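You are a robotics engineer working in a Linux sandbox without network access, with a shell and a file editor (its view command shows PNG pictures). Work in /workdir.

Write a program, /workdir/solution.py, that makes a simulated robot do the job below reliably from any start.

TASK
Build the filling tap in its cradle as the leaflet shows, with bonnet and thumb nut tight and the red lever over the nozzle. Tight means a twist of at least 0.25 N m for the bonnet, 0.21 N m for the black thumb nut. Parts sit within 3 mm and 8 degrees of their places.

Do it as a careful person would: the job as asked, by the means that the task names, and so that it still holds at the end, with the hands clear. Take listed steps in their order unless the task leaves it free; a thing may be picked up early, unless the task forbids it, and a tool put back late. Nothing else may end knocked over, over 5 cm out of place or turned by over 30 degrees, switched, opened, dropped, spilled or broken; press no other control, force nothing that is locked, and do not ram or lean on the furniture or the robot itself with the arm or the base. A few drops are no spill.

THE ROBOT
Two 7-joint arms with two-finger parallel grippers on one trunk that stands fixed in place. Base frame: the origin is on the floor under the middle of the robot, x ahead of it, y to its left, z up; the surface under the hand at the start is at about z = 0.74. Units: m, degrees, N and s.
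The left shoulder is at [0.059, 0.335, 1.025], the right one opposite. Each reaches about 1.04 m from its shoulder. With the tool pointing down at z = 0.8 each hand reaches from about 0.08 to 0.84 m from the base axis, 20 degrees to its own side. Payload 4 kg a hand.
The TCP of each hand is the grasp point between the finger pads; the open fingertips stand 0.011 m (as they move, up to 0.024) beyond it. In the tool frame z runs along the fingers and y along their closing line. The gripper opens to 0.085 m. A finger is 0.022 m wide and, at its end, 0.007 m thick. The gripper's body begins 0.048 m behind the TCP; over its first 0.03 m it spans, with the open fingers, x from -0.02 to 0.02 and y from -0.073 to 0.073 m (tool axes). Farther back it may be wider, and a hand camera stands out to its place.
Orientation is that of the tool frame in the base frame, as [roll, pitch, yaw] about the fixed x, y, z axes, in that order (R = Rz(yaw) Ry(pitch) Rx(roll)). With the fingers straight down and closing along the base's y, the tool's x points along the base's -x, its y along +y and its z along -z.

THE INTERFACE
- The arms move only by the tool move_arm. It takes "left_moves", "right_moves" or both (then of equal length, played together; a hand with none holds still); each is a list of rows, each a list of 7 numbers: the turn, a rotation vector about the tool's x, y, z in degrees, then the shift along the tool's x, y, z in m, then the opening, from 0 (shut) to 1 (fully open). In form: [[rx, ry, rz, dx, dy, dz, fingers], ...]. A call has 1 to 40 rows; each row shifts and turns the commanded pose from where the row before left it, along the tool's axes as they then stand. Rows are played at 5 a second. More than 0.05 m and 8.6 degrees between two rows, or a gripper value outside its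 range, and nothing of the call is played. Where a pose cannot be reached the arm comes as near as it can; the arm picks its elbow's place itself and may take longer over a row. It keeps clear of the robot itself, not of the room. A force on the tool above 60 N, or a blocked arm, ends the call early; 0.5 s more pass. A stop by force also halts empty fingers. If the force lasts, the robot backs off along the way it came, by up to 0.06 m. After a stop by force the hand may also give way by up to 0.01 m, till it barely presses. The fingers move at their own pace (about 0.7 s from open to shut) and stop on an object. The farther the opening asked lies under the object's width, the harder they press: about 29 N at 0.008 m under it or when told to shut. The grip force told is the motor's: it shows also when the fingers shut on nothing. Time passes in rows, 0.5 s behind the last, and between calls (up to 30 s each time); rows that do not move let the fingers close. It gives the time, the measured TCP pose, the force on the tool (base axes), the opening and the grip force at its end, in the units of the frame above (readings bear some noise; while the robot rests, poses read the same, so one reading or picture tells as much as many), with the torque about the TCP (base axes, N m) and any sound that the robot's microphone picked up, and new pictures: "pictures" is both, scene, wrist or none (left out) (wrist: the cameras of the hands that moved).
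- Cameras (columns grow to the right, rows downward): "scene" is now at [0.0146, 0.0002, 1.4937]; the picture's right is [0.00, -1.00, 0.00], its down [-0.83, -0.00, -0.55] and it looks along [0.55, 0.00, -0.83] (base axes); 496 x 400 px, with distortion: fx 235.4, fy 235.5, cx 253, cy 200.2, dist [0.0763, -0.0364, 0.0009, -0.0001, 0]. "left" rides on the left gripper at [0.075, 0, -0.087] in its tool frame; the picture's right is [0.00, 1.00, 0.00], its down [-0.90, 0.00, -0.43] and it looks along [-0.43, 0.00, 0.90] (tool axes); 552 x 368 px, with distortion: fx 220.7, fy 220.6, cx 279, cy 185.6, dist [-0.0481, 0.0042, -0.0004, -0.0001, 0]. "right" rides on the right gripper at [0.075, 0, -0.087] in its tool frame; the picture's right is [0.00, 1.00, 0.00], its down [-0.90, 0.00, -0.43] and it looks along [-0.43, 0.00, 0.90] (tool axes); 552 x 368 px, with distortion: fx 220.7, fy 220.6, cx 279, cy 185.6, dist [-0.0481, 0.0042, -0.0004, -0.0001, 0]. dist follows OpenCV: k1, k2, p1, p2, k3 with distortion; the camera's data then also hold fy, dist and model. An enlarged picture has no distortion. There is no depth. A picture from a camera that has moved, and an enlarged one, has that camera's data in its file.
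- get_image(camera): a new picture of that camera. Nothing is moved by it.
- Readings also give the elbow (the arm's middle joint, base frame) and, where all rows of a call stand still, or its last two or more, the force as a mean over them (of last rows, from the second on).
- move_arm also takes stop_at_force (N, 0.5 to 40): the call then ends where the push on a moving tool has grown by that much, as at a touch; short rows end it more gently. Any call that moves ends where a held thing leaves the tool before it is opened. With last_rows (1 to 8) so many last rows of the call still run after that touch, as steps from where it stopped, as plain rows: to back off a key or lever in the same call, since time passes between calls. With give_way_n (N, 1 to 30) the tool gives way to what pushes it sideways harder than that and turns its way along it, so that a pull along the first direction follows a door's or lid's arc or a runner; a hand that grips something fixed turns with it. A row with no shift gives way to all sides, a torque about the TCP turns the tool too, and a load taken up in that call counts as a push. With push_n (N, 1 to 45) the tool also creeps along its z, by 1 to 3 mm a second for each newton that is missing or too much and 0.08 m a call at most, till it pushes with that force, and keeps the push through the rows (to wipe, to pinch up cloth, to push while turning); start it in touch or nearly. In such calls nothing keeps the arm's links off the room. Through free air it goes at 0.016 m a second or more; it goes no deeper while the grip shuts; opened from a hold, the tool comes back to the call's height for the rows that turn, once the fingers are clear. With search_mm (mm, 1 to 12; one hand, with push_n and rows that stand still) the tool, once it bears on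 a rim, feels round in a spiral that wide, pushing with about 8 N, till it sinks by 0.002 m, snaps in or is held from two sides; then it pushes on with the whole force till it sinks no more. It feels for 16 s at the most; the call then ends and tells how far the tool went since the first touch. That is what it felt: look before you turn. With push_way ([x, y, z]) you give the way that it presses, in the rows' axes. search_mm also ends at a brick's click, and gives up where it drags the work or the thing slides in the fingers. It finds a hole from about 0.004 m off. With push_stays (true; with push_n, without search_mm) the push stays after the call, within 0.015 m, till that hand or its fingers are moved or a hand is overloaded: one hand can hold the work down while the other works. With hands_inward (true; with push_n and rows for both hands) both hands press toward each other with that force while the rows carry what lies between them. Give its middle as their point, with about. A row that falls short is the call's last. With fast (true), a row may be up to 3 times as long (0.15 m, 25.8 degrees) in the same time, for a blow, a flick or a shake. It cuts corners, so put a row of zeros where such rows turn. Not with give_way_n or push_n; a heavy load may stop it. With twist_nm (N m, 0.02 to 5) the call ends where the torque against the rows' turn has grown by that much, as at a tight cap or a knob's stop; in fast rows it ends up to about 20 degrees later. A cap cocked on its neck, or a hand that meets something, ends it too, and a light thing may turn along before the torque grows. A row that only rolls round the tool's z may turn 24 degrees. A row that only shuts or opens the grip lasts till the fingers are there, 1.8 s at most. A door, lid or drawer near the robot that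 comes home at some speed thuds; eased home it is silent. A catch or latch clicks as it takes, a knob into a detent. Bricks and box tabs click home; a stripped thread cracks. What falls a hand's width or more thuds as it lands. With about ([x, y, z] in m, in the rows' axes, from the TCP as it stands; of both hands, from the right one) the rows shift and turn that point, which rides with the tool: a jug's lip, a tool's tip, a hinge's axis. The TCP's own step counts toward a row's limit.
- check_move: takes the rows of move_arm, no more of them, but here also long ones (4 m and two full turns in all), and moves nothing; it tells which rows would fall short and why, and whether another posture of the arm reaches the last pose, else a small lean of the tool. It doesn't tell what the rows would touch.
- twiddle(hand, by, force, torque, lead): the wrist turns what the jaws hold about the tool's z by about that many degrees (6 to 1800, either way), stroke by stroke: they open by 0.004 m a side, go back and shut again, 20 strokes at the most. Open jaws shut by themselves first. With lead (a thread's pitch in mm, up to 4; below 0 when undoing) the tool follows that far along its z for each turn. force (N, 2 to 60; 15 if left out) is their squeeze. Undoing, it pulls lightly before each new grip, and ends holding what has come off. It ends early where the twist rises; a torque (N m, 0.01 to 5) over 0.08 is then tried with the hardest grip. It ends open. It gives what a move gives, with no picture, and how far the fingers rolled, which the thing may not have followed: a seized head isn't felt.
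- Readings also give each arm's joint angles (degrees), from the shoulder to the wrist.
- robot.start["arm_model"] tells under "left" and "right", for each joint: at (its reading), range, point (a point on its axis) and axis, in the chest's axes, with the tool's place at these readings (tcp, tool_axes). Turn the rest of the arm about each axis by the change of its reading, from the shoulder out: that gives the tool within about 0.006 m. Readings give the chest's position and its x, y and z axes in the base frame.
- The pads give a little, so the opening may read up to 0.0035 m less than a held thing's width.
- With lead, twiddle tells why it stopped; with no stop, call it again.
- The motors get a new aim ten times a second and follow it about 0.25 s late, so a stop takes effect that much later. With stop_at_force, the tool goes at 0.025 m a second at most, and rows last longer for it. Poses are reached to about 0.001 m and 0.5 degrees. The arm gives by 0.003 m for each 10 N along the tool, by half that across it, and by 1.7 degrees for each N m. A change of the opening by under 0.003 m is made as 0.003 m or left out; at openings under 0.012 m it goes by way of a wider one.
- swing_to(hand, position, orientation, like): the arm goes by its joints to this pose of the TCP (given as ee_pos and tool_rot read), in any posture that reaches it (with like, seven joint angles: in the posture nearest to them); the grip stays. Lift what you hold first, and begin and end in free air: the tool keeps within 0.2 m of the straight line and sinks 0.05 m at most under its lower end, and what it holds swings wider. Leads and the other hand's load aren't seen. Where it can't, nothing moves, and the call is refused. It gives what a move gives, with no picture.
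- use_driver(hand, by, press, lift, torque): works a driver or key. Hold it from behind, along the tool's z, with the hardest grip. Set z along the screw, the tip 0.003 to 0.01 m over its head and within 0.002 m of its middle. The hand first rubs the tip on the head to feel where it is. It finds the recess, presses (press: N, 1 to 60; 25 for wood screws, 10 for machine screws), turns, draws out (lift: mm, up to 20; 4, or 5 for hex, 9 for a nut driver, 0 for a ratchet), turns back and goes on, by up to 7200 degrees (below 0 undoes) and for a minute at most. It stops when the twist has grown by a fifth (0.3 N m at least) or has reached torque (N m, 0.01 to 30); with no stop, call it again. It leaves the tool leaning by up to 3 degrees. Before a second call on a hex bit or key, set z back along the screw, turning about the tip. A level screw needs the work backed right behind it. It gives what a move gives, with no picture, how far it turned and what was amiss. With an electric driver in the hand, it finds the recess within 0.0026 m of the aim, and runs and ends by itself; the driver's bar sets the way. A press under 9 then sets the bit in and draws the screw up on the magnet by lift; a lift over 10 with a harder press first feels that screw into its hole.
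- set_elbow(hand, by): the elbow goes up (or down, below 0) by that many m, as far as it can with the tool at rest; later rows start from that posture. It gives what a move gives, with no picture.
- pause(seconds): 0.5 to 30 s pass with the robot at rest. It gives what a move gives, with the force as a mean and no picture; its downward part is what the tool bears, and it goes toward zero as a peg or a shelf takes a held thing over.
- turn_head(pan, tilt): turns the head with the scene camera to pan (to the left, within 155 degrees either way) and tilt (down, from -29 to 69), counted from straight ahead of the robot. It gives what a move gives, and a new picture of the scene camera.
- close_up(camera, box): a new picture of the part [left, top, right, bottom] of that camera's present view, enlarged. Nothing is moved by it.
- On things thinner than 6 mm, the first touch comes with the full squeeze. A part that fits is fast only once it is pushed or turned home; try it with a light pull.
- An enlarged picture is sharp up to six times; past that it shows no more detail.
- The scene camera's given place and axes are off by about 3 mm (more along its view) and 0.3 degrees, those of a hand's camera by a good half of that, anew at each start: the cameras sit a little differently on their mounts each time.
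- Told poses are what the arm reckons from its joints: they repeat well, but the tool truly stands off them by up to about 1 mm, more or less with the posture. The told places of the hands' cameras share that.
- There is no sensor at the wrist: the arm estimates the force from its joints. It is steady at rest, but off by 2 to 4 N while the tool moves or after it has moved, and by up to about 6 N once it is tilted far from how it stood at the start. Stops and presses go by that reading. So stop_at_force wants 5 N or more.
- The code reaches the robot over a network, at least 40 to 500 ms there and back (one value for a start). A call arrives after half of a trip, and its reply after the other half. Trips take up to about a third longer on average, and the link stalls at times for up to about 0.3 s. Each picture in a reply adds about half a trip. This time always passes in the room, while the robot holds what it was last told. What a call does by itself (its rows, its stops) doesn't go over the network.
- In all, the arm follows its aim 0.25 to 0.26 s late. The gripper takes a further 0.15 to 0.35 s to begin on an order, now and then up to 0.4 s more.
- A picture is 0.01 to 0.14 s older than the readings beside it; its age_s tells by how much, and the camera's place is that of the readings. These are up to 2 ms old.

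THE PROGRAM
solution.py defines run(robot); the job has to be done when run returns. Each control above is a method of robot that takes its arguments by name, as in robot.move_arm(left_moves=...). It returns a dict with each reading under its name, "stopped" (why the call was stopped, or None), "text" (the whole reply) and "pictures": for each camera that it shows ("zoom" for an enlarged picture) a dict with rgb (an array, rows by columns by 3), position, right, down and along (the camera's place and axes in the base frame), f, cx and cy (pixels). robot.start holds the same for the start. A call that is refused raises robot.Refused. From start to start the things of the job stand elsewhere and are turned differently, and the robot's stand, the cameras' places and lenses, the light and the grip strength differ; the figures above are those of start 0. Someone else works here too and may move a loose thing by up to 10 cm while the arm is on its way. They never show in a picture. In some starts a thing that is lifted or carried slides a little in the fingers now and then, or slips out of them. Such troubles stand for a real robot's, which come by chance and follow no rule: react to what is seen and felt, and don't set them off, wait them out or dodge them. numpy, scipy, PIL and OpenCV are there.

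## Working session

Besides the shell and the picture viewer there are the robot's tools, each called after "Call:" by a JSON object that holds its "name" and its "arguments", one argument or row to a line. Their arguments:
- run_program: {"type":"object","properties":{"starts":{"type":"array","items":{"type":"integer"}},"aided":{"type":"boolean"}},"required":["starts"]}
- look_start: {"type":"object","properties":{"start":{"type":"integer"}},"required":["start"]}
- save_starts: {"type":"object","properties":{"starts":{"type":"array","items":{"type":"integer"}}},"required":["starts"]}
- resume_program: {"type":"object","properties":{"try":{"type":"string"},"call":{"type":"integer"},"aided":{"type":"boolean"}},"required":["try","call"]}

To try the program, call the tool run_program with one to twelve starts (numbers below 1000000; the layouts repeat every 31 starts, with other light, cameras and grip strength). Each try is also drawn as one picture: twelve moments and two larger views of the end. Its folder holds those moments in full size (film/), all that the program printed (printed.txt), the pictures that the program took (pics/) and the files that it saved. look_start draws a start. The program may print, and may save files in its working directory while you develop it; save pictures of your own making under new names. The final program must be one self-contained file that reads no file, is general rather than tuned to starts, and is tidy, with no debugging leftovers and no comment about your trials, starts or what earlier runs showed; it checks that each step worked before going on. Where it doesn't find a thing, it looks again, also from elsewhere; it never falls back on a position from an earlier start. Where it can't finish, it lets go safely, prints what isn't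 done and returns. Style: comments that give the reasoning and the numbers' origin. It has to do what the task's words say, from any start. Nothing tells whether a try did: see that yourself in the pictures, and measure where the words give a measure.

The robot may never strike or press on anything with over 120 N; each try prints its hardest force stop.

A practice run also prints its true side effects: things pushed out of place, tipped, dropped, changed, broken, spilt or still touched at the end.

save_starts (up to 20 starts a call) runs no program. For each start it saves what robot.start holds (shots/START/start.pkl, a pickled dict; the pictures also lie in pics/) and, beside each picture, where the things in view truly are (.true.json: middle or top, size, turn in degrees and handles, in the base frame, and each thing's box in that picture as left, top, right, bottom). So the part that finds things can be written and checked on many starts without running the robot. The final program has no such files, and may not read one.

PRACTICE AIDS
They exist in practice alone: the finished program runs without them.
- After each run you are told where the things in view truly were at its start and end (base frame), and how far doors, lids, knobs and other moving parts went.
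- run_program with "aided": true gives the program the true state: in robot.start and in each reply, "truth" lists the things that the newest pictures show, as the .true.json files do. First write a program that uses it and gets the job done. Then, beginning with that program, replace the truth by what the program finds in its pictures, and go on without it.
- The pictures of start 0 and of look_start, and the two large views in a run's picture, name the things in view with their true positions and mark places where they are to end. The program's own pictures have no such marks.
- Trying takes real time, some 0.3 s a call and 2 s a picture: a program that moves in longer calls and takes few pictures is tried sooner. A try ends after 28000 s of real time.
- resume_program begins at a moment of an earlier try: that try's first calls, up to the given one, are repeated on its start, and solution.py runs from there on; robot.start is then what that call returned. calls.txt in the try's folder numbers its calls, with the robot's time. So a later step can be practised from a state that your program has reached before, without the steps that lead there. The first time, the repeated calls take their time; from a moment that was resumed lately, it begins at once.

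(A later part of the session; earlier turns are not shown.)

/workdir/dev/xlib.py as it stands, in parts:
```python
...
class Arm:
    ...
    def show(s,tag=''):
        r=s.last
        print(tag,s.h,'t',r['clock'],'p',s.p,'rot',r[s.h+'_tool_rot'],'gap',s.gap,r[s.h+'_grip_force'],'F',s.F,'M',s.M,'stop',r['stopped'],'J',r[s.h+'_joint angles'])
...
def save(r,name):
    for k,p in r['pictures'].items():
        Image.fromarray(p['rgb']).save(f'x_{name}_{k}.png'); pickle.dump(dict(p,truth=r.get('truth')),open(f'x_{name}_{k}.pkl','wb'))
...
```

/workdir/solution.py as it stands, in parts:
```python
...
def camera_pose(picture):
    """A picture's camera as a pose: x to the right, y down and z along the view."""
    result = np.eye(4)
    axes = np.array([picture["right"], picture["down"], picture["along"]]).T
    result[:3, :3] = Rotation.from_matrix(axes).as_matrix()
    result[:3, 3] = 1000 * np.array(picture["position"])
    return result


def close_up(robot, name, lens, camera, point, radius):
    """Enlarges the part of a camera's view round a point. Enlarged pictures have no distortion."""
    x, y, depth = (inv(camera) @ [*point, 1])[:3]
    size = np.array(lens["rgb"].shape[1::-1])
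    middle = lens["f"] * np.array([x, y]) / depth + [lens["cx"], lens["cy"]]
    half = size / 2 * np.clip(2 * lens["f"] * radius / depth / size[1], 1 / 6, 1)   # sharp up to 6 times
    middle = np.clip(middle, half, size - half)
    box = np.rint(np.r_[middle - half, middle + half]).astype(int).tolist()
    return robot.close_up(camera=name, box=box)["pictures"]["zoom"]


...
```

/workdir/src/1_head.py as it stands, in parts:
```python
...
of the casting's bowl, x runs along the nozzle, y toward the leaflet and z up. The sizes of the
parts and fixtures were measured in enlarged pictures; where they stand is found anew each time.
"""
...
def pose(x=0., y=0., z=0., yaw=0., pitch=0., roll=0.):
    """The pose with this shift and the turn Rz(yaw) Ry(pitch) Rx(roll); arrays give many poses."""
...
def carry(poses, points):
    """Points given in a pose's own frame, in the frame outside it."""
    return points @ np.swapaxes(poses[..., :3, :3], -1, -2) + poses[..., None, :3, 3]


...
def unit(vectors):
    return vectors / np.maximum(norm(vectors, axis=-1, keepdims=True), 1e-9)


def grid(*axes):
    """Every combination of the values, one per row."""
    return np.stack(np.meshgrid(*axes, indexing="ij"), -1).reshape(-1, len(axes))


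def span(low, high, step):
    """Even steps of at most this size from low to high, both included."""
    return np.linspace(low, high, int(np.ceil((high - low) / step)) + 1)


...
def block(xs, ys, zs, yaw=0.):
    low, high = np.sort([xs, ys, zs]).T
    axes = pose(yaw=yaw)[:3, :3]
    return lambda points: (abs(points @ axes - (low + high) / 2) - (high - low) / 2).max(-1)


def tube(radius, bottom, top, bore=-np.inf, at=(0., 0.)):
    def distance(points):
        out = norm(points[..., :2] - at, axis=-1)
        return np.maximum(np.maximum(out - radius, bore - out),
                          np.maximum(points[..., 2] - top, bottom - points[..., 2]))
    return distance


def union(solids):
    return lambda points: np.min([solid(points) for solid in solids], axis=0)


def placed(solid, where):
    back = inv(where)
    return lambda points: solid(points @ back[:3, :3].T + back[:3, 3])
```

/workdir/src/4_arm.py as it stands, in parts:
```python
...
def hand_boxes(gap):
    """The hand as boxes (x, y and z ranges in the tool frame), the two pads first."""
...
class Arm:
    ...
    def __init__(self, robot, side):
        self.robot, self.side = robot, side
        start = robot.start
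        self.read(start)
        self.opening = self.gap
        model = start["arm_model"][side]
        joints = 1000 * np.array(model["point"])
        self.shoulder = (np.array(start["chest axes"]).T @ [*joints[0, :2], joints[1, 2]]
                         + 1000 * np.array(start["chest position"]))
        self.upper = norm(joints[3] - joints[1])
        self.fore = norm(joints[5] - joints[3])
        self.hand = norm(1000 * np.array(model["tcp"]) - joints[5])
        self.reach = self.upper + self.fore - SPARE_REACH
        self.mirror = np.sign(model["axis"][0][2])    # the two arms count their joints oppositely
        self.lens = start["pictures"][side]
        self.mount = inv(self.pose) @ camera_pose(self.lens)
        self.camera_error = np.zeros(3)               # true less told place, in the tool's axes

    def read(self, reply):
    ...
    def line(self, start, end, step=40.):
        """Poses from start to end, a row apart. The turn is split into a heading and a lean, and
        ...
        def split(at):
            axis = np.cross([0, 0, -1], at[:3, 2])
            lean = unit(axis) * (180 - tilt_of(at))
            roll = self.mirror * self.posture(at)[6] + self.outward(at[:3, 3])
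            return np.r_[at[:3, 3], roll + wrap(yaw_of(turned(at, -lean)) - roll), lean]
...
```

View /tmp/m.png

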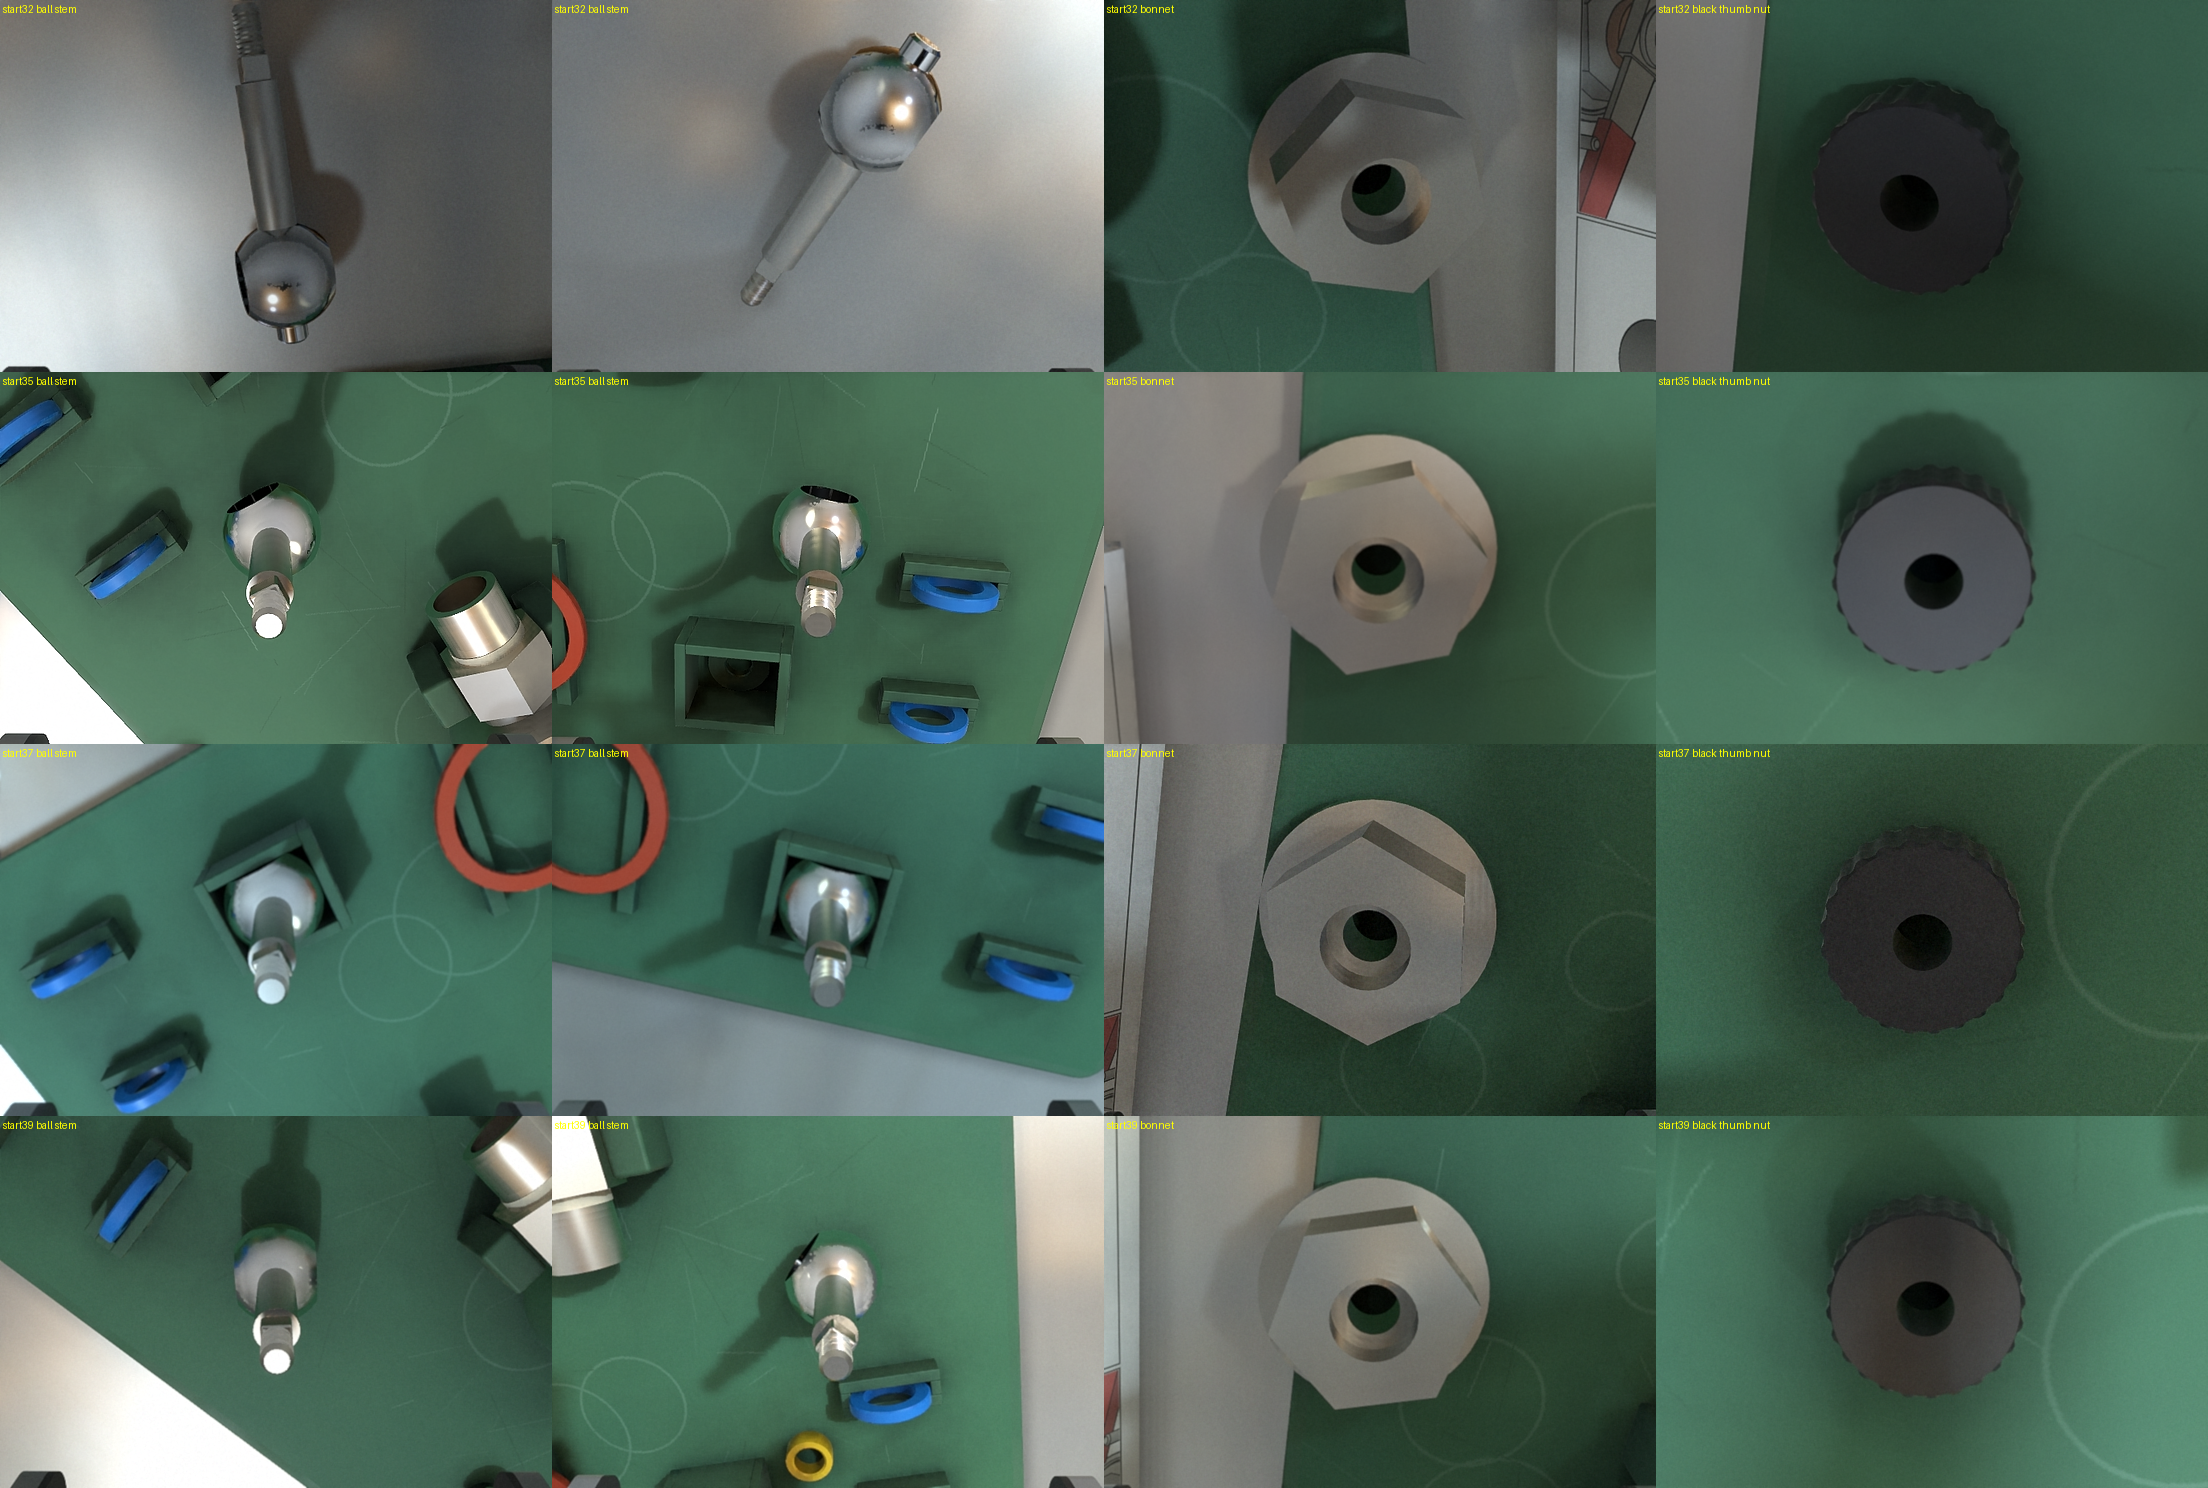

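```bash
cd /workdir; cat > src/2_seeing.py <<'E'


# ---------------------------------------------------------------------------- seeing
#
# Everything is found the same way: the edges of its known shape are drawn into the picture for
# many trial poses, and the pose whose edges lie best on the picture's edges wins. Edges hold up
# under any light, also on polished metal; colour only helps to tell the parts apart.

def circle(radius, z, where=np.eye(4)):
    """Points of a sharp edge, each with the edge's direction."""
    angles = span(0, 2 * np.pi, min(1.5 / radius, .25))[1:]
    out = np.c_[np.cos(angles), np.sin(angles), 0 * angles]
    return np.c_[carry(where, radius * out + [0, 0, z]), np.cross([0, 0, 1], out) @ where[:3, :3].T]


def stroke(*corners, step=1.5):
    """The same for straight edges from corner to corner."""
    pieces = []
    for start, end in zip(np.array(corners[:-1], float), np.array(corners[1:], float)):
        points = start + span(0, 1, step / norm(end - start))[1:-1, None] * (end - start)
        pieces.append(np.c_[points, np.tile(unit(end - start), (len(points), 1))])
    return np.vstack(pieces)


def rectangle(xs, ys, z, step=1.5):
    return stroke(*[(xs[i], ys[j], z) for i, j in ((0, 0), (1, 0), (1, 1), (0, 1), (0, 0))], step=step)


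def barrel(radius, bottom, top):
    """Points of a round face, each with its normal. Those seen at a graze form its outline."""
    angles, heights = grid(np.radians(np.arange(0, 360, 5)), span(bottom, top, 2)).T
    out = np.c_[np.cos(angles), np.sin(angles), 0 * angles]
    return np.c_[radius * out + np.outer(heights, [0, 0, 1]), out]


def sphere(radius, count=1500):
    heights, angles = np.linspace(-1, 1, count), np.arange(count) * np.pi * (3 - np.sqrt(5))
    out = np.c_[np.sqrt(1 - heights[:, None] ** 2) * np.c_[np.cos(angles), np.sin(angles)], heights]
    return np.c_[radius * out, out]


class Shape:
    """What a thing looks like: sharp edges, round faces, its body, and spots of its colour."""

    def __init__(self, edges, faces=(), solids=(), colour=None, spots=()):
        self.edges = np.vstack(edges)
        self.faces = np.vstack([np.empty((0, 6)), *faces])
        self.solid = union(solids)
        self.colour = colour
        self.spots = np.vstack([np.empty((0, 3)), *[spot[:, :3] for spot in spots]])
        self.points = np.vstack([self.edges, self.faces[::5]])[:, :3]
        self.radius = norm(self.points, axis=1).max()


# Ranges of hue (degrees), saturation and brightness, wide enough for a colour cast and for glare.
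COLOURS = {"green": ((85, 185), (.2, 1), (.05, 1)),
           "blue": ((195, 240), (.45, 1), (.12, 1)),
           "yellow": ((36, 72), (.45, 1), (.15, 1)),
           "brown": ((8, 40), (.45, 1), (.12, 1)),
           "red": ((-25, 20), (.3, 1), (.15, 1)),
           "black": ((0, 360), (0, .4), (0, .5)),
           "steel": ((0, 360), (0, .4), (.12, 1))}


def camera_pose(picture):
    """A picture's camera as a pose: x to the right, y down and z along the view."""
    result = np.eye(4)
    axes = np.array([picture["right"], picture["down"], picture["along"]]).T
    result[:3, :3] = Rotation.from_matrix(axes).as_matrix()
    result[:3, 3] = 1000 * np.array(picture["position"])
    return result


def close_up(robot, name, lens, camera, point, radius):
    """Enlarges the part of a camera's view round a point. Enlarged pictures have no distortion."""
    x, y, depth = (inv(camera) @ [*point, 1])[:3]
    size = np.array(lens["rgb"].shape[1::-1])
    middle = lens["f"] * np.array([x, y]) / depth + [lens["cx"], lens["cy"]]
    half = size / 2 * np.clip(2 * lens["f"] * radius / depth / size[1], 1 / 6, 1)   # sharp up to 6 times
    middle = np.clip(middle, half, size - half)
    box = np.rint(np.r_[middle - half, middle + half]).astype(int).tolist()
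    return robot.close_up(camera=name, box=box)["pictures"]["zoom"]


class View:
    """An enlarged picture with its camera, and the solids that may stand in front of things."""

    def __init__(self, picture, error=0., screens=()):
        camera = camera_pose(picture)
        self.axes, self.eye = camera[:3, :3], camera[:3, 3] + error
        self.f, self.middle = picture["f"], np.array([picture["cx"], picture["cy"]])
        self.rgb = picture["rgb"].astype(np.float32)
        self.size = np.array(self.rgb.shape[1::-1])
        self.screens = list(screens)
        self.maps = {}

    def pixels(self, points):
        local = (points - self.eye) @ self.axes
        return local[..., :2] / local[..., 2:] * self.f + self.middle

    def on_level(self, pixels, z):
        """The points at height z that these pixels show."""
        rays = np.c_[(pixels - self.middle) / self.f, np.ones(len(pixels))] @ self.axes.T
        return self.eye + rays * ((z - self.eye[2]) / rays[:, 2])[:, None]

    def pixel_size(self, point):
        return (point - self.eye) @ self.axes[:, 2] / self.f

    def mask(self, colour):
        if colour not in self.maps:
            hue, saturation, value = cv2.split(cv2.cvtColor(
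                cv2.GaussianBlur(self.rgb, (0, 0), 1) / 255, cv2.COLOR_RGB2HSV))
            hues, saturations, values = COLOURS[colour]
            inside = (((hue - hues[0]) % 360 <= hues[1] - hues[0])
                      & (saturations[0] <= saturation) & (saturation <= saturations[1])
                      & (values[0] <= value) & (value <= values[1]))
            if colour != "green":
                inside &= self.mask("green") == 0
            self.maps[colour] = inside.astype(np.float32)
        return self.maps[colour]

    def edge_map(self, blur):
        """Each pixel's edge as a vector at twice its angle, so that light-to-dark and
        dark-to-light count alike. Its length is near 1 on any edge that stands out of the grain."""
        if blur not in self.maps:
            image = cv2.GaussianBlur(np.log(self.rgb + 20), (0, 0), blur)
            field = ((cv2.Sobel(image, -1, 1, 0) + 1j * cv2.Sobel(image, -1, 0, 1)) ** 2).sum(-1)
            strength = np.sqrt(abs(field)).astype(np.float32)
            nearby = cv2.dilate(strength, np.ones((2 * int(1.5 * blur + 1) + 1,) * 2))
            field /= strength * (nearby + 2.5 * np.median(strength)) + 1e-9
            self.maps[blur] = np.dstack([field.real, field.imag]).astype(np.float32)
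        return self.maps[blur]

    @staticmethod
    def sample(image, pixels):
        return cv2.remap(image, pixels.astype(np.float32), None, cv2.INTER_LINEAR)

    def shows(self, shape, where, points):
        """Which of a shape's points have a free line to the camera."""
        toward = unit(carry(inv(where), self.eye[None]) - points)
        rays = points[:, None] + toward[:, None] * np.r_[.5, 1:12, 12:100:2.5][:, None]
        free = shape.solid(rays) > -.15
        for screen in self.screens:
            free &= screen(carry(where, rays)) > 0
        return free.all(1)

    def outline(self, shape, where):
        """The edges that the shape shows in this pose."""
        points, normals = shape.faces[:, :3], shape.faces[:, 3:]
        toward = unit(carry(inv(where), self.eye[None]) - points)
        grazing = abs((toward * normals).sum(1)) < .044     # half the 5 degrees between a barrel's points
        edges = np.vstack([shape.edges, np.c_[points, unit(np.cross(normals, toward))][grazing]])
        return edges[self.shows(shape, where, edges[:, :3])]

    def agreement(self, edges, poses, blur):
        """For each pose and edge point: 1 on a like edge of the picture, about 0 elsewhere."""
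        at = self.pixels(carry(poses, edges[:, :3]))
        x, y = np.moveaxis(unit(self.pixels(carry(poses, edges[:, :3] + edges[:, 3:])) - at), -1, 0)
        found = self.sample(self.edge_map(blur), at)
        return found[..., 0] * (y * y - x * x) - found[..., 1] * 2 * x * y

    def coloured(self, shape, where, poses=None):
        """The share of the shape's spots in view that have its colour."""
        poses = where[None] if poses is None else poses
        spots = shape.spots[self.shows(shape, where, shape.spots)]
        if not len(spots):
            return np.zeros(len(poses))
        return self.sample(self.mask(shape.colour), self.pixels(carry(poses, spots))).mean(1)


def fit(views, shape, guess, spread, axes=np.eye(4)):
    """The best pose near a guess, and its score from 0 to 1. The spread gives how far x, y, z,
    yaw, pitch and roll may differ, along and about the given pose's axes.

    A wide draw on blurred edges picks the right hill; differential evolution then climbs it on
    ever sharper ones."""
    rng = np.random.default_rng(0)
    spread = np.array(spread, float)
    frame = axes.copy()
    frame[:3, 3] = guess[:3, 3]
    rest = inv(frame) @ guess
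    crowd = rng.uniform(-1, 1, (min(12 * 5 ** np.count_nonzero(spread), 3000), 6))
    crowd[0] = 0
    best = guess
    for smear in (.6, .25, 0):    # mm
        seen = [(view, view.outline(shape, best),
                 round(max(smear / view.pixel_size(best[:3, 3]), 1.) * 2) / 2) for view in views]
        seen = [entry for entry in seen if len(entry[1]) > 10]
        if not seen:
            return guess, 0.

        def rate(trials):
            poses = frame @ pose(*(trials * spread).T) @ rest
            return np.hstack([view.agreement(edges, poses, blur) for view, edges, blur in seen]).mean(1)

        scores = rate(crowd)
        order = np.argsort(-scores)[:40]
        crowd, scores = crowd[order], scores[order]
        for _ in range(20):
            leaders = np.argsort(-scores)[rng.integers(6, size=len(crowd))]
            one, other = rng.integers(len(crowd), size=(2, len(crowd)))
            trials = np.clip(crowd + .6 * (crowd[leaders] - crowd) + .7 * (crowd[one] - crowd[other]), -1, 1)
            new = rate(trials)
            crowd[new > scores], scores[new > scores] = trials[new > scores], new[new > scores]
        winner = crowd[scores.argmax()]
        best = frame @ pose(*winner * spread) @ rest
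        crowd = np.clip(winner + rng.normal(size=(200, 6)) * rng.uniform(0, .15, (200, 1)), -1, 1)
        crowd[0] = winner
    return best, float(scores.max())


def scan(view, shape, rests, allowed, count=4):
    """The likeliest places of a shape anywhere in a picture, best first. The rests are the ways
    it may lie, as poses at its height; allowed tells which points count."""
    found = []
    for rest in rests:
        size = view.pixel_size(view.on_level(view.size[None] / 2, rest[2, 3])[0])
        blur = float(np.clip(round(1.2 / size), 1.5, 8))
        for corner in grid(*[np.arange(3) * side / 3 for side in view.size]):   # the outline differs over the picture
            pixels = corner + grid(*[np.arange(0, side / 3, 1.5 * blur) for side in view.size])
            points = view.on_level(pixels, rest[2, 3])
            points = points[allowed(points)]
            if not len(points):
                continue
            poses = pose(*(points - rest[:3, 3]).T) @ rest
            middle = pose(*points.mean(0) - rest[:3, 3]) @ rest
            bare = View.__new__(View)
            bare.__dict__ = dict(view.__dict__, screens=[])
            edges = bare.outline(shape, middle)
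            colour = bare.coloured(shape, middle, poses)
            poses, colour = poses[colour > .4], colour[colour > .4]
            for points_used, keep in ((24, 150), (len(edges), 1)):    # a few points weed out most places
                if len(poses):
                    some = edges[np.linspace(0, len(edges) - 1, points_used).astype(int)]
                    scores = view.agreement(some, poses, blur).mean(1) + .15 * colour
                    order = np.argsort(-scores)[:keep]
                    poses, colour, scores = poses[order], colour[order], scores[order]
            if len(poses):
                found.append((scores[0], poses[0]))
    return [where for _, where in sorted(found, key=lambda entry: -entry[0])[:count]]
E
cat > dev/vt.py <<'E'
import sys,pickle,glob,time,re
from PIL import Image,ImageDraw
exec(''.join(open(f).read() for f in sorted(glob.glob('/workdir/src/[1-4]*.py'))))
np.set_printoptions(precision=2,suppress=True,linewidth=200)
def load(g='runs/*/gather.pkl'): return {f.split('/')[1][4:]:pickle.load(open(f,'rb')) for f in sorted(glob.glob(g))}
def view(d,err=None):
    if d['tool'] is None: return View(d['pic'],0 if err is None else err)
    f=union([block(*r) for r in hand_boxes(d['gap'])[:8]])
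    return View(d['pic'],0 if err is None else d['tool'][:3,:3]@err,[placed(f,d['tool'])])
def draw(v,items,txt='',k=1):
    im=Image.fromarray(v.rgb.astype(np.uint8)).resize(tuple(v.size*k),Image.BICUBIC);D=ImageDraw.Draw(im)
    for sh,w in items:
        e=v.outline(sh,w)
        if not len(e): continue
        a=v.agreement(e,w[None],1.5)[0]
        for p,s in zip((v.pixels(carry(w,e[:,:3]))+.5)*k-.5,a): D.ellipse([p[0]-.6,p[1]-.6,p[0]+.6,p[1]+.6],fill=(0,255,255) if s>.3 else (255,0,255))
    D.text((3,3),txt,fill=(255,255,0));return im
def mont(ims,cols,f='/tmp/m.png'):
    w=max(i.width for i in ims);h=max(i.height for i in ims);m=Image.new('RGB',(w*cols,h*((len(ims)+cols-1)//cols)))
    for k,i in enumerate(ims): m.paste(i,(w*(k%cols),h*(k//cols)))
    m.save(f)
def ortho(v,frame,xs,ys,res=.15,step=10):
    a=np.arange(xs[0],xs[1],res);b=np.arange(ys[1],ys[0],-res);X,Y=np.meshgrid(a,b)
    P=carry(frame,np.stack([X,Y,0*X],-1));im=Image.fromarray(np.clip(v.sample(v.rgb,v.pixels(P))*1.4,0,255).astype(np.uint8));D=ImageDraw.Draw(im,'RGBA')
    for x in np.arange(np.ceil(xs[0]/step)*step,xs[1],step): D.line([(x-xs[0])/res,0,(x-xs[0])/res,im.height],fill=(255,255,0,70));D.text(((x-xs[0])/res+2,2),'%d'%x,fill=(255,255,0))
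    for y in np.arange(np.ceil(ys[0]/step)*step,ys[1],step): D.line([0,(ys[1]-y)/res,im.width,(ys[1]-y)/res],fill=(255,255,0,70));D.text((2,(ys[1]-y)/res),'%d'%y,fill=(255,255,0))
    return im
E
cat > /tmp/t.py <<'E'
exec(open('dev/vt.py').read())
G=load()
rim=Shape([circle(34.6,57.4),circle(32,57.4)],solids=[tube(34.6,0,57.4,32)])
cal={}
for n,g in G.items():
  for side in('left','right'):
    ds=[d for d in g['data'] if d['tag']=='rim' and d['side']==side];A=[];b=[];t=time.time();out=[]
    for d in ds:
        v=view(d);w,s=fit([v],rim,g['site'],(6,6,5,0,0,0));p=w[:3,3]
        out.append((np.round(p-g['site'][:3,3],2),round(s,2)))
        A.append(np.c_[np.eye(3),-d['tool'][:3,:3]]);b.append(p)
    A.append([[0,0,10,0,0,0]]);b.append([7500.]);A=np.vstack(A);b=np.concatenate(b)
    x=np.linalg.lstsq(A,b,rcond=None)[0];print(n,side,x[:3]-g['site'][:3,3],x[3:],(A@x-b)[:9],[o[1] for o in out],round(time.time()-t,1))
    cal[n,side]=x
pickle.dump(cal,open('/tmp/cal.pkl','wb'))
g=G['start35'];x=cal['start35','left'];site=pose(*x[:3],-90)
ds=[d for d in g['data'] if d['tag']=='rim' and d['side']=='left']
ims=[ortho(view(d,x[3:]),site@pose(z=44),(-70,70),(-40,40),.15) for d in ds]
d=[d for d in g['data'] if d['tag']=='ball stem'][1];ims.append(ortho(view(d,x[3:]),site@pose(z=32),(-260,-120),(-55,25),.15))
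mont(ims,2)
E
python3 /tmp/t.py
```

```text
start32 left [-0.38  0.03  0.  ] [-1.07  0.73  1.56] [-0.03  0.02  0.04  0.   -0.05 -0.34  0.03  0.03  0.3 ] [0.7, 0.74, 0.7] 0.5
start32 right [ 0.06 -0.08 -0.  ] [-2.31  1.36  4.6 ] [-0.09 -0.02  0.18  0.04 -0.06  0.05  0.06  0.09 -0.23] [0.74, 0.73, 0.7] 0.5
start35 left [ 0.42 -0.5  -0.  ] [-1.09  1.63 -0.15] [-0.11  0.07  0.04  0.03 -0.17  0.07  0.09  0.1  -0.1 ] [0.73, 0.72, 0.77] 0.5
start35 right [ 1.33 -0.84  0.  ] [-0.31 -0.46  1.39] [ 0.05  0.    0.04 -0.04  0.05  0.04 -0.01 -0.05 -0.08] [0.73, 0.75, 0.67] 0.5
start37 left [-0.56  0.34 -0.  ] [-1.7   0.11  0.41] [ 0.08  0.06 -0.06 -0.13  0.03  0.02  0.05 -0.09  0.04] [0.72, 0.7, 0.72] 0.5
start37 right [-0.58 -0.91 -0.  ] [-0.47  1.46  1.12] [-0.05  0.08  0.15 -0.04 -0.11 -0.09  0.09  0.03 -0.06] [0.69, 0.73, 0.62] 0.5
start39 left [-0.52  0.41  0.  ] [-1.11 -1.22 -2.36] [ 0.03  0.06  0.19 -0.08 -0.03 -0.33  0.06 -0.04  0.14] [0.73, 0.73, 0.73] 0.5
start39 right [ 0.58 -0.55  0.  ] [ 1.03  0.1  -2.79] [ 0.04  0.04  0.25 -0.07  0.01 -0.15  0.03 -0.04 -0.1 ] [0.7, 0.71, 0.65] 0.5
```

View /tmp/m.png

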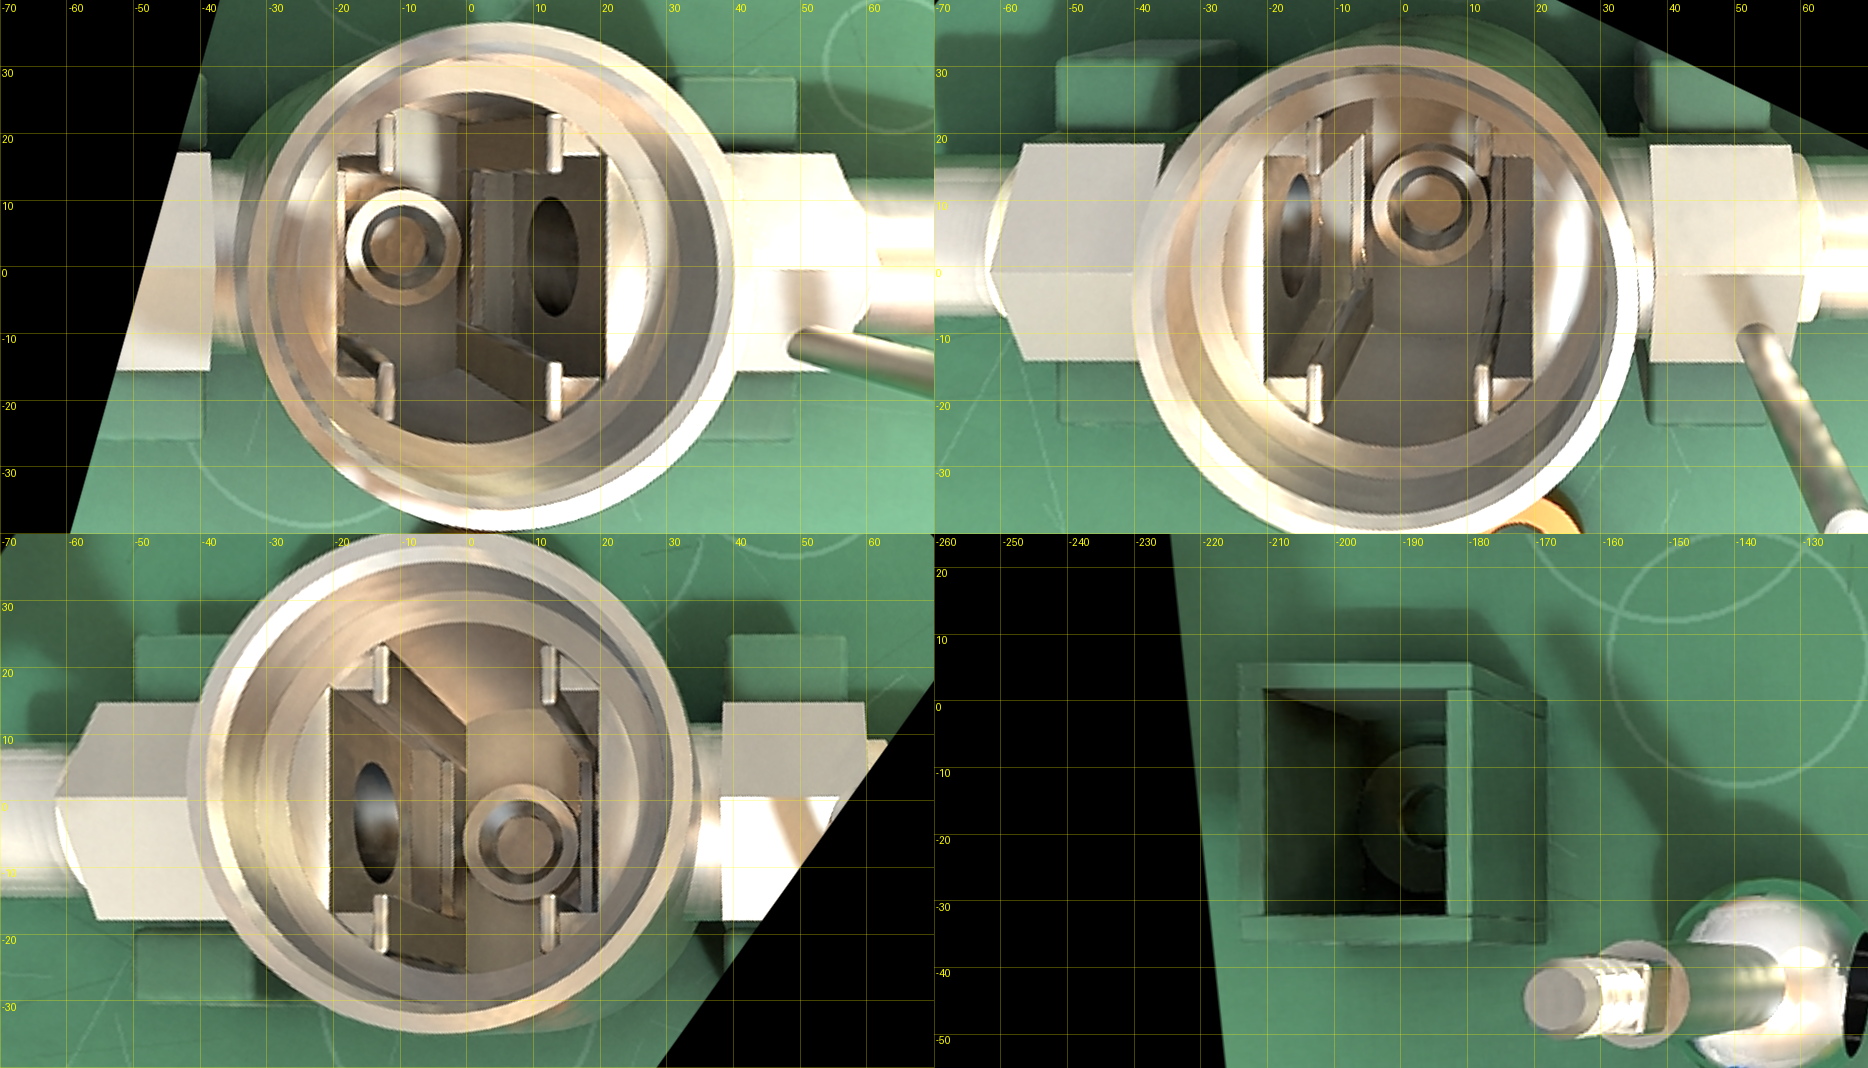

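```bash
cd /workdir; cat > dev/dims.py <<'E'
exec(open('dev/vt.py').read())
G=load('runs/022*/gather.pkl');cal=pickle.load(open('/tmp/cal.pkl','rb'))
def hexagon(af,z): 
    r=af/np.sqrt(3);return stroke(*[(r*np.cos(a),r*np.sin(a),z) for a in np.radians(np.arange(30,400,60))])
def casting(R=34.6,r=32,ridge=47,w=17.3,zs=37,x0=38,x1=60,slot=19.8,zt=46.5):
    e=[circle(R,57.4),circle(r,57.4)]
    for s in(1,-1):
        e+=[stroke((s*x0,y,z),(s*x1,y,z)) for y,z in((0,ridge),(w,zs),(-w,zs))]+[stroke((s*x,-w,zs),(s*x,0,ridge),(s*x,w,zs)) for x in(x0,x1)]+[stroke((s*slot,-16,zt),(s*slot,16,zt))]
    return Shape(e,solids=[tube(34.6,0,57.4,32)])
def ring(R,r,h,c,skin=1): return Shape([circle(R,h),circle(r+c,h),circle(r,h-c),circle(R,0)],[barrel(R,0,h)],[tube(R,0,h,r)])
def seat(R=16,r=10,t=2.5): return Shape([circle(a,z) for a in(R,r) for z in(t,-t)],[barrel(R,-t,t)],[tube(R,-t,t,r)])
def bonnet(R=30,f=7,af=44.6,cb=10.55,zc=17,b=6.45):
    return Shape([circle(R,f),hexagon(af,25),hexagon(af,f),circle(cb,25),circle(b,zc)],[],[tube(R,0,f),tube(af/2,0,25,cb),tube(af/2,0,zc,b)]+[block((-af/2,af/2),(-af/3.464,af/3.464),(f,zc),yaw=a) for a in(0,60,120)]+[block((cb,af/2),(-af/3.464,af/3.464),(f,25),yaw=a) for a in range(0,360,60)])
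def nut(R=14.5,r=4.2): return Shape([circle(R,13),circle(r,13)],[],[tube(R,0,13,r)])
def stem(B=17,fl=13.5,bo=10.3,zs=59.5,zq=65.5,top=80.5,rt=3,th=4,sh=6):
    sp=sphere(B);sp=sp[abs(sp[:,0])<fl]
    return Shape([circle(bo,s*fl,pose(pitch=90)) for s in(1,-1)]+[circle(sh,zs),circle(rt,top),rectangle((-4,4),(-4,4),zs,1)],[sp,barrel(sh,16,zs),barrel(th,zq,top-1)],
      [lambda p:np.maximum(norm(p,axis=-1)-B,abs(p[...,0])-fl),tube(sh,0,zs),tube(th,0,top-1),block((-4,4),(-4,4),(zs,zq))])
def lever(a=-12,b=12,w=11,hole=4.4,bar=7.5,s0=41,s1=122,sw=8.5,zb=6.5,zsl=8):
    return Shape([rectangle((a,b),(-w,w),8),rectangle((-hole,hole),(-hole,hole),8,1),rectangle((s0,s1),(-sw,sw),zsl,3)]+[stroke((b,y,zb),(s0,y,zb)) for y in(bar,-bar)],[],[block((a,b),(-w,w),(0,7.9))])
import inspect
def T(g,n,z,**k):
    t=g['truth'][n];c=np.array(t['centre'])*1000;return pose(c[0],c[1],750+z,t['yaw'],**k)
jobs=dict(casting=(casting,{},'rim',lambda g,d:g['site'],(1.5,1.5,0,1,0,0)),
 packing=(ring,dict(R=9.75,r=6.6,h=10,c=.6),'stem packing',lambda g,d:T(g,d['tag'],0),(2,2,0,0,0,0)),
 collar=(ring,dict(R=12.8,r=6.6,h=7,c=.8),'gland collar',lambda g,d:T(g,d['tag'],0),(2,2,0,0,0,0)),
 washer=(ring,dict(R=10.9,r=4.5,h=3,c=.3),'lever washer',lambda g,d:T(g,d['tag'],8),(2,2,0,0,0,0)),
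 gasket=(ring,dict(R=30,r=25.75,h=4,c=.1),'bonnet gasket',lambda g,d:T(g,d['tag'],8),(2,2,0,0,0,0)),
 seat=(seat,{},'seat ring',lambda g,d:T(g,d['tag'],16,pitch=90),(2,2,0,3,0,4)),
 bonnet=(bonnet,{},'bonnet$',lambda g,d:T(g,d['tag'],0),(2,2,0,3,0,0)),
 nut=(nut,{},'black',lambda g,d:T(g,d['tag'],0),(2,2,0,0,0,0)),
 stem=(stem,{},'ball',lambda g,d:T(g,d['tag'],20.5) if g['truth']['ball stem']['tilt']<9 else None,(2,2,0,3,0,0)),
 lever=(lever,{},'red lever',lambda g,d:T(g,d['tag'],8)@pose(-56),(3,3,0,2,0,0)))
ims=[]
for name in sys.argv[1:]:
    f,k,tag,guess,spread=jobs[name]
    k=k or {n:p.default for n,p in inspect.signature(f).parameters.items()}
    cases=[[view(d,cal[n,d['side']][3:]),guess(g,d)] for n,g in G.items() for d in g['data'] if re.match(tag,d['tag'])];cases=[c for c in cases if c[1] is not None][:12]
    def score(k):
        sh=f(**k);return np.mean([v.agreement(v.outline(sh,w),w[None],1.).mean() for v,w in cases])
    for it,step in enumerate((.3,.15,.06)):
        sh=f(**k);S=[]
        for c in cases: c[1],s=fit([c[0]],sh,c[1],np.array(spread)/(1+2*it));S.append(s)
        for n in k:
            if n=='h': continue
            o=np.arange(-4,5)*step;k[n]+=o[np.argmax([score({**k,n:k[n]+x}) for x in o])]
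    print(name,{n:round(float(x),2) for n,x in k.items()},np.array(S),flush=True)
    ims+=[draw(v,[(f(**k),w)],name) for v,w in cases[1:3]]
mont(ims,4,'/tmp/m_%s.png'%sys.argv[1])
E
(python3 dev/dims.py casting packing collar washer gasket seat > /tmp/a.txt 2>&1 &  python3 dev/dims.py bonnet nut stem lever > /tmp/b.txt 2>&1; wait); cat /tmp/a.txt /tmp/b.txt
```

```text
casting {'R': 34.66, 'r': 31.94, 'ridge': 46.94, 'w': 17.15, 'zs': 37.15, 'x0': 38.0, 'x1': 60.0, 'slot': 19.89, 'zt': 45.9} [0.59 0.67 0.62 0.67 0.71 0.6  0.63 0.7  0.7  0.69 0.71 0.62]
packing {'R': 9.84, 'r': 6.6, 'h': 10.0, 'c': 0.81} [0.7  0.68 0.69 0.68]
collar {'R': 12.74, 'r': 6.54, 'h': 7.0, 'c': 0.8} [0.73 0.78 0.78 0.69]
washer {'R': 10.84, 'r': 4.44, 'h': 3.0, 'c': 0.0} [0.69 0.7  0.72 0.65]
gasket {'R': 30.06, 'r': 24.04, 'h': 4.0, 'c': -0.08} [0.75 0.8  0.8  0.8 ]
seat {'R': 15.34, 'r': 9.79, 't': 2.56} [0.76 0.6  0.62 0.55 0.65 0.65 0.59 0.55]
bonnet {'R': 30.06, 'f': 7.18, 'af': 44.09, 'cb': 10.55, 'zc': 17.06, 'b': 6.45} [0.63 0.71 0.7  0.73]
nut {'R': 14.23, 'r': 4.29} [0.58 0.61 0.44 0.63]
stem {'B': 17.15, 'fl': 13.5, 'bo': 9.7, 'zs': 60.1, 'zq': 67.54, 'top': 80.86, 'rt': 3.0, 'th': 4.09, 'sh': 6.06} [0.61 0.63 0.58 0.6  0.55 0.59]
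lever {'a': -11.85, 'b': 12.0, 'w': 11.0, 'hole': 4.31, 'bar': 8.01, 's0': 40.34, 's1': 120.89, 'sw': 8.05, 'zb': 5.93, 'zsl': 8.6} [0.84 0.86 0.78 0.82]
```

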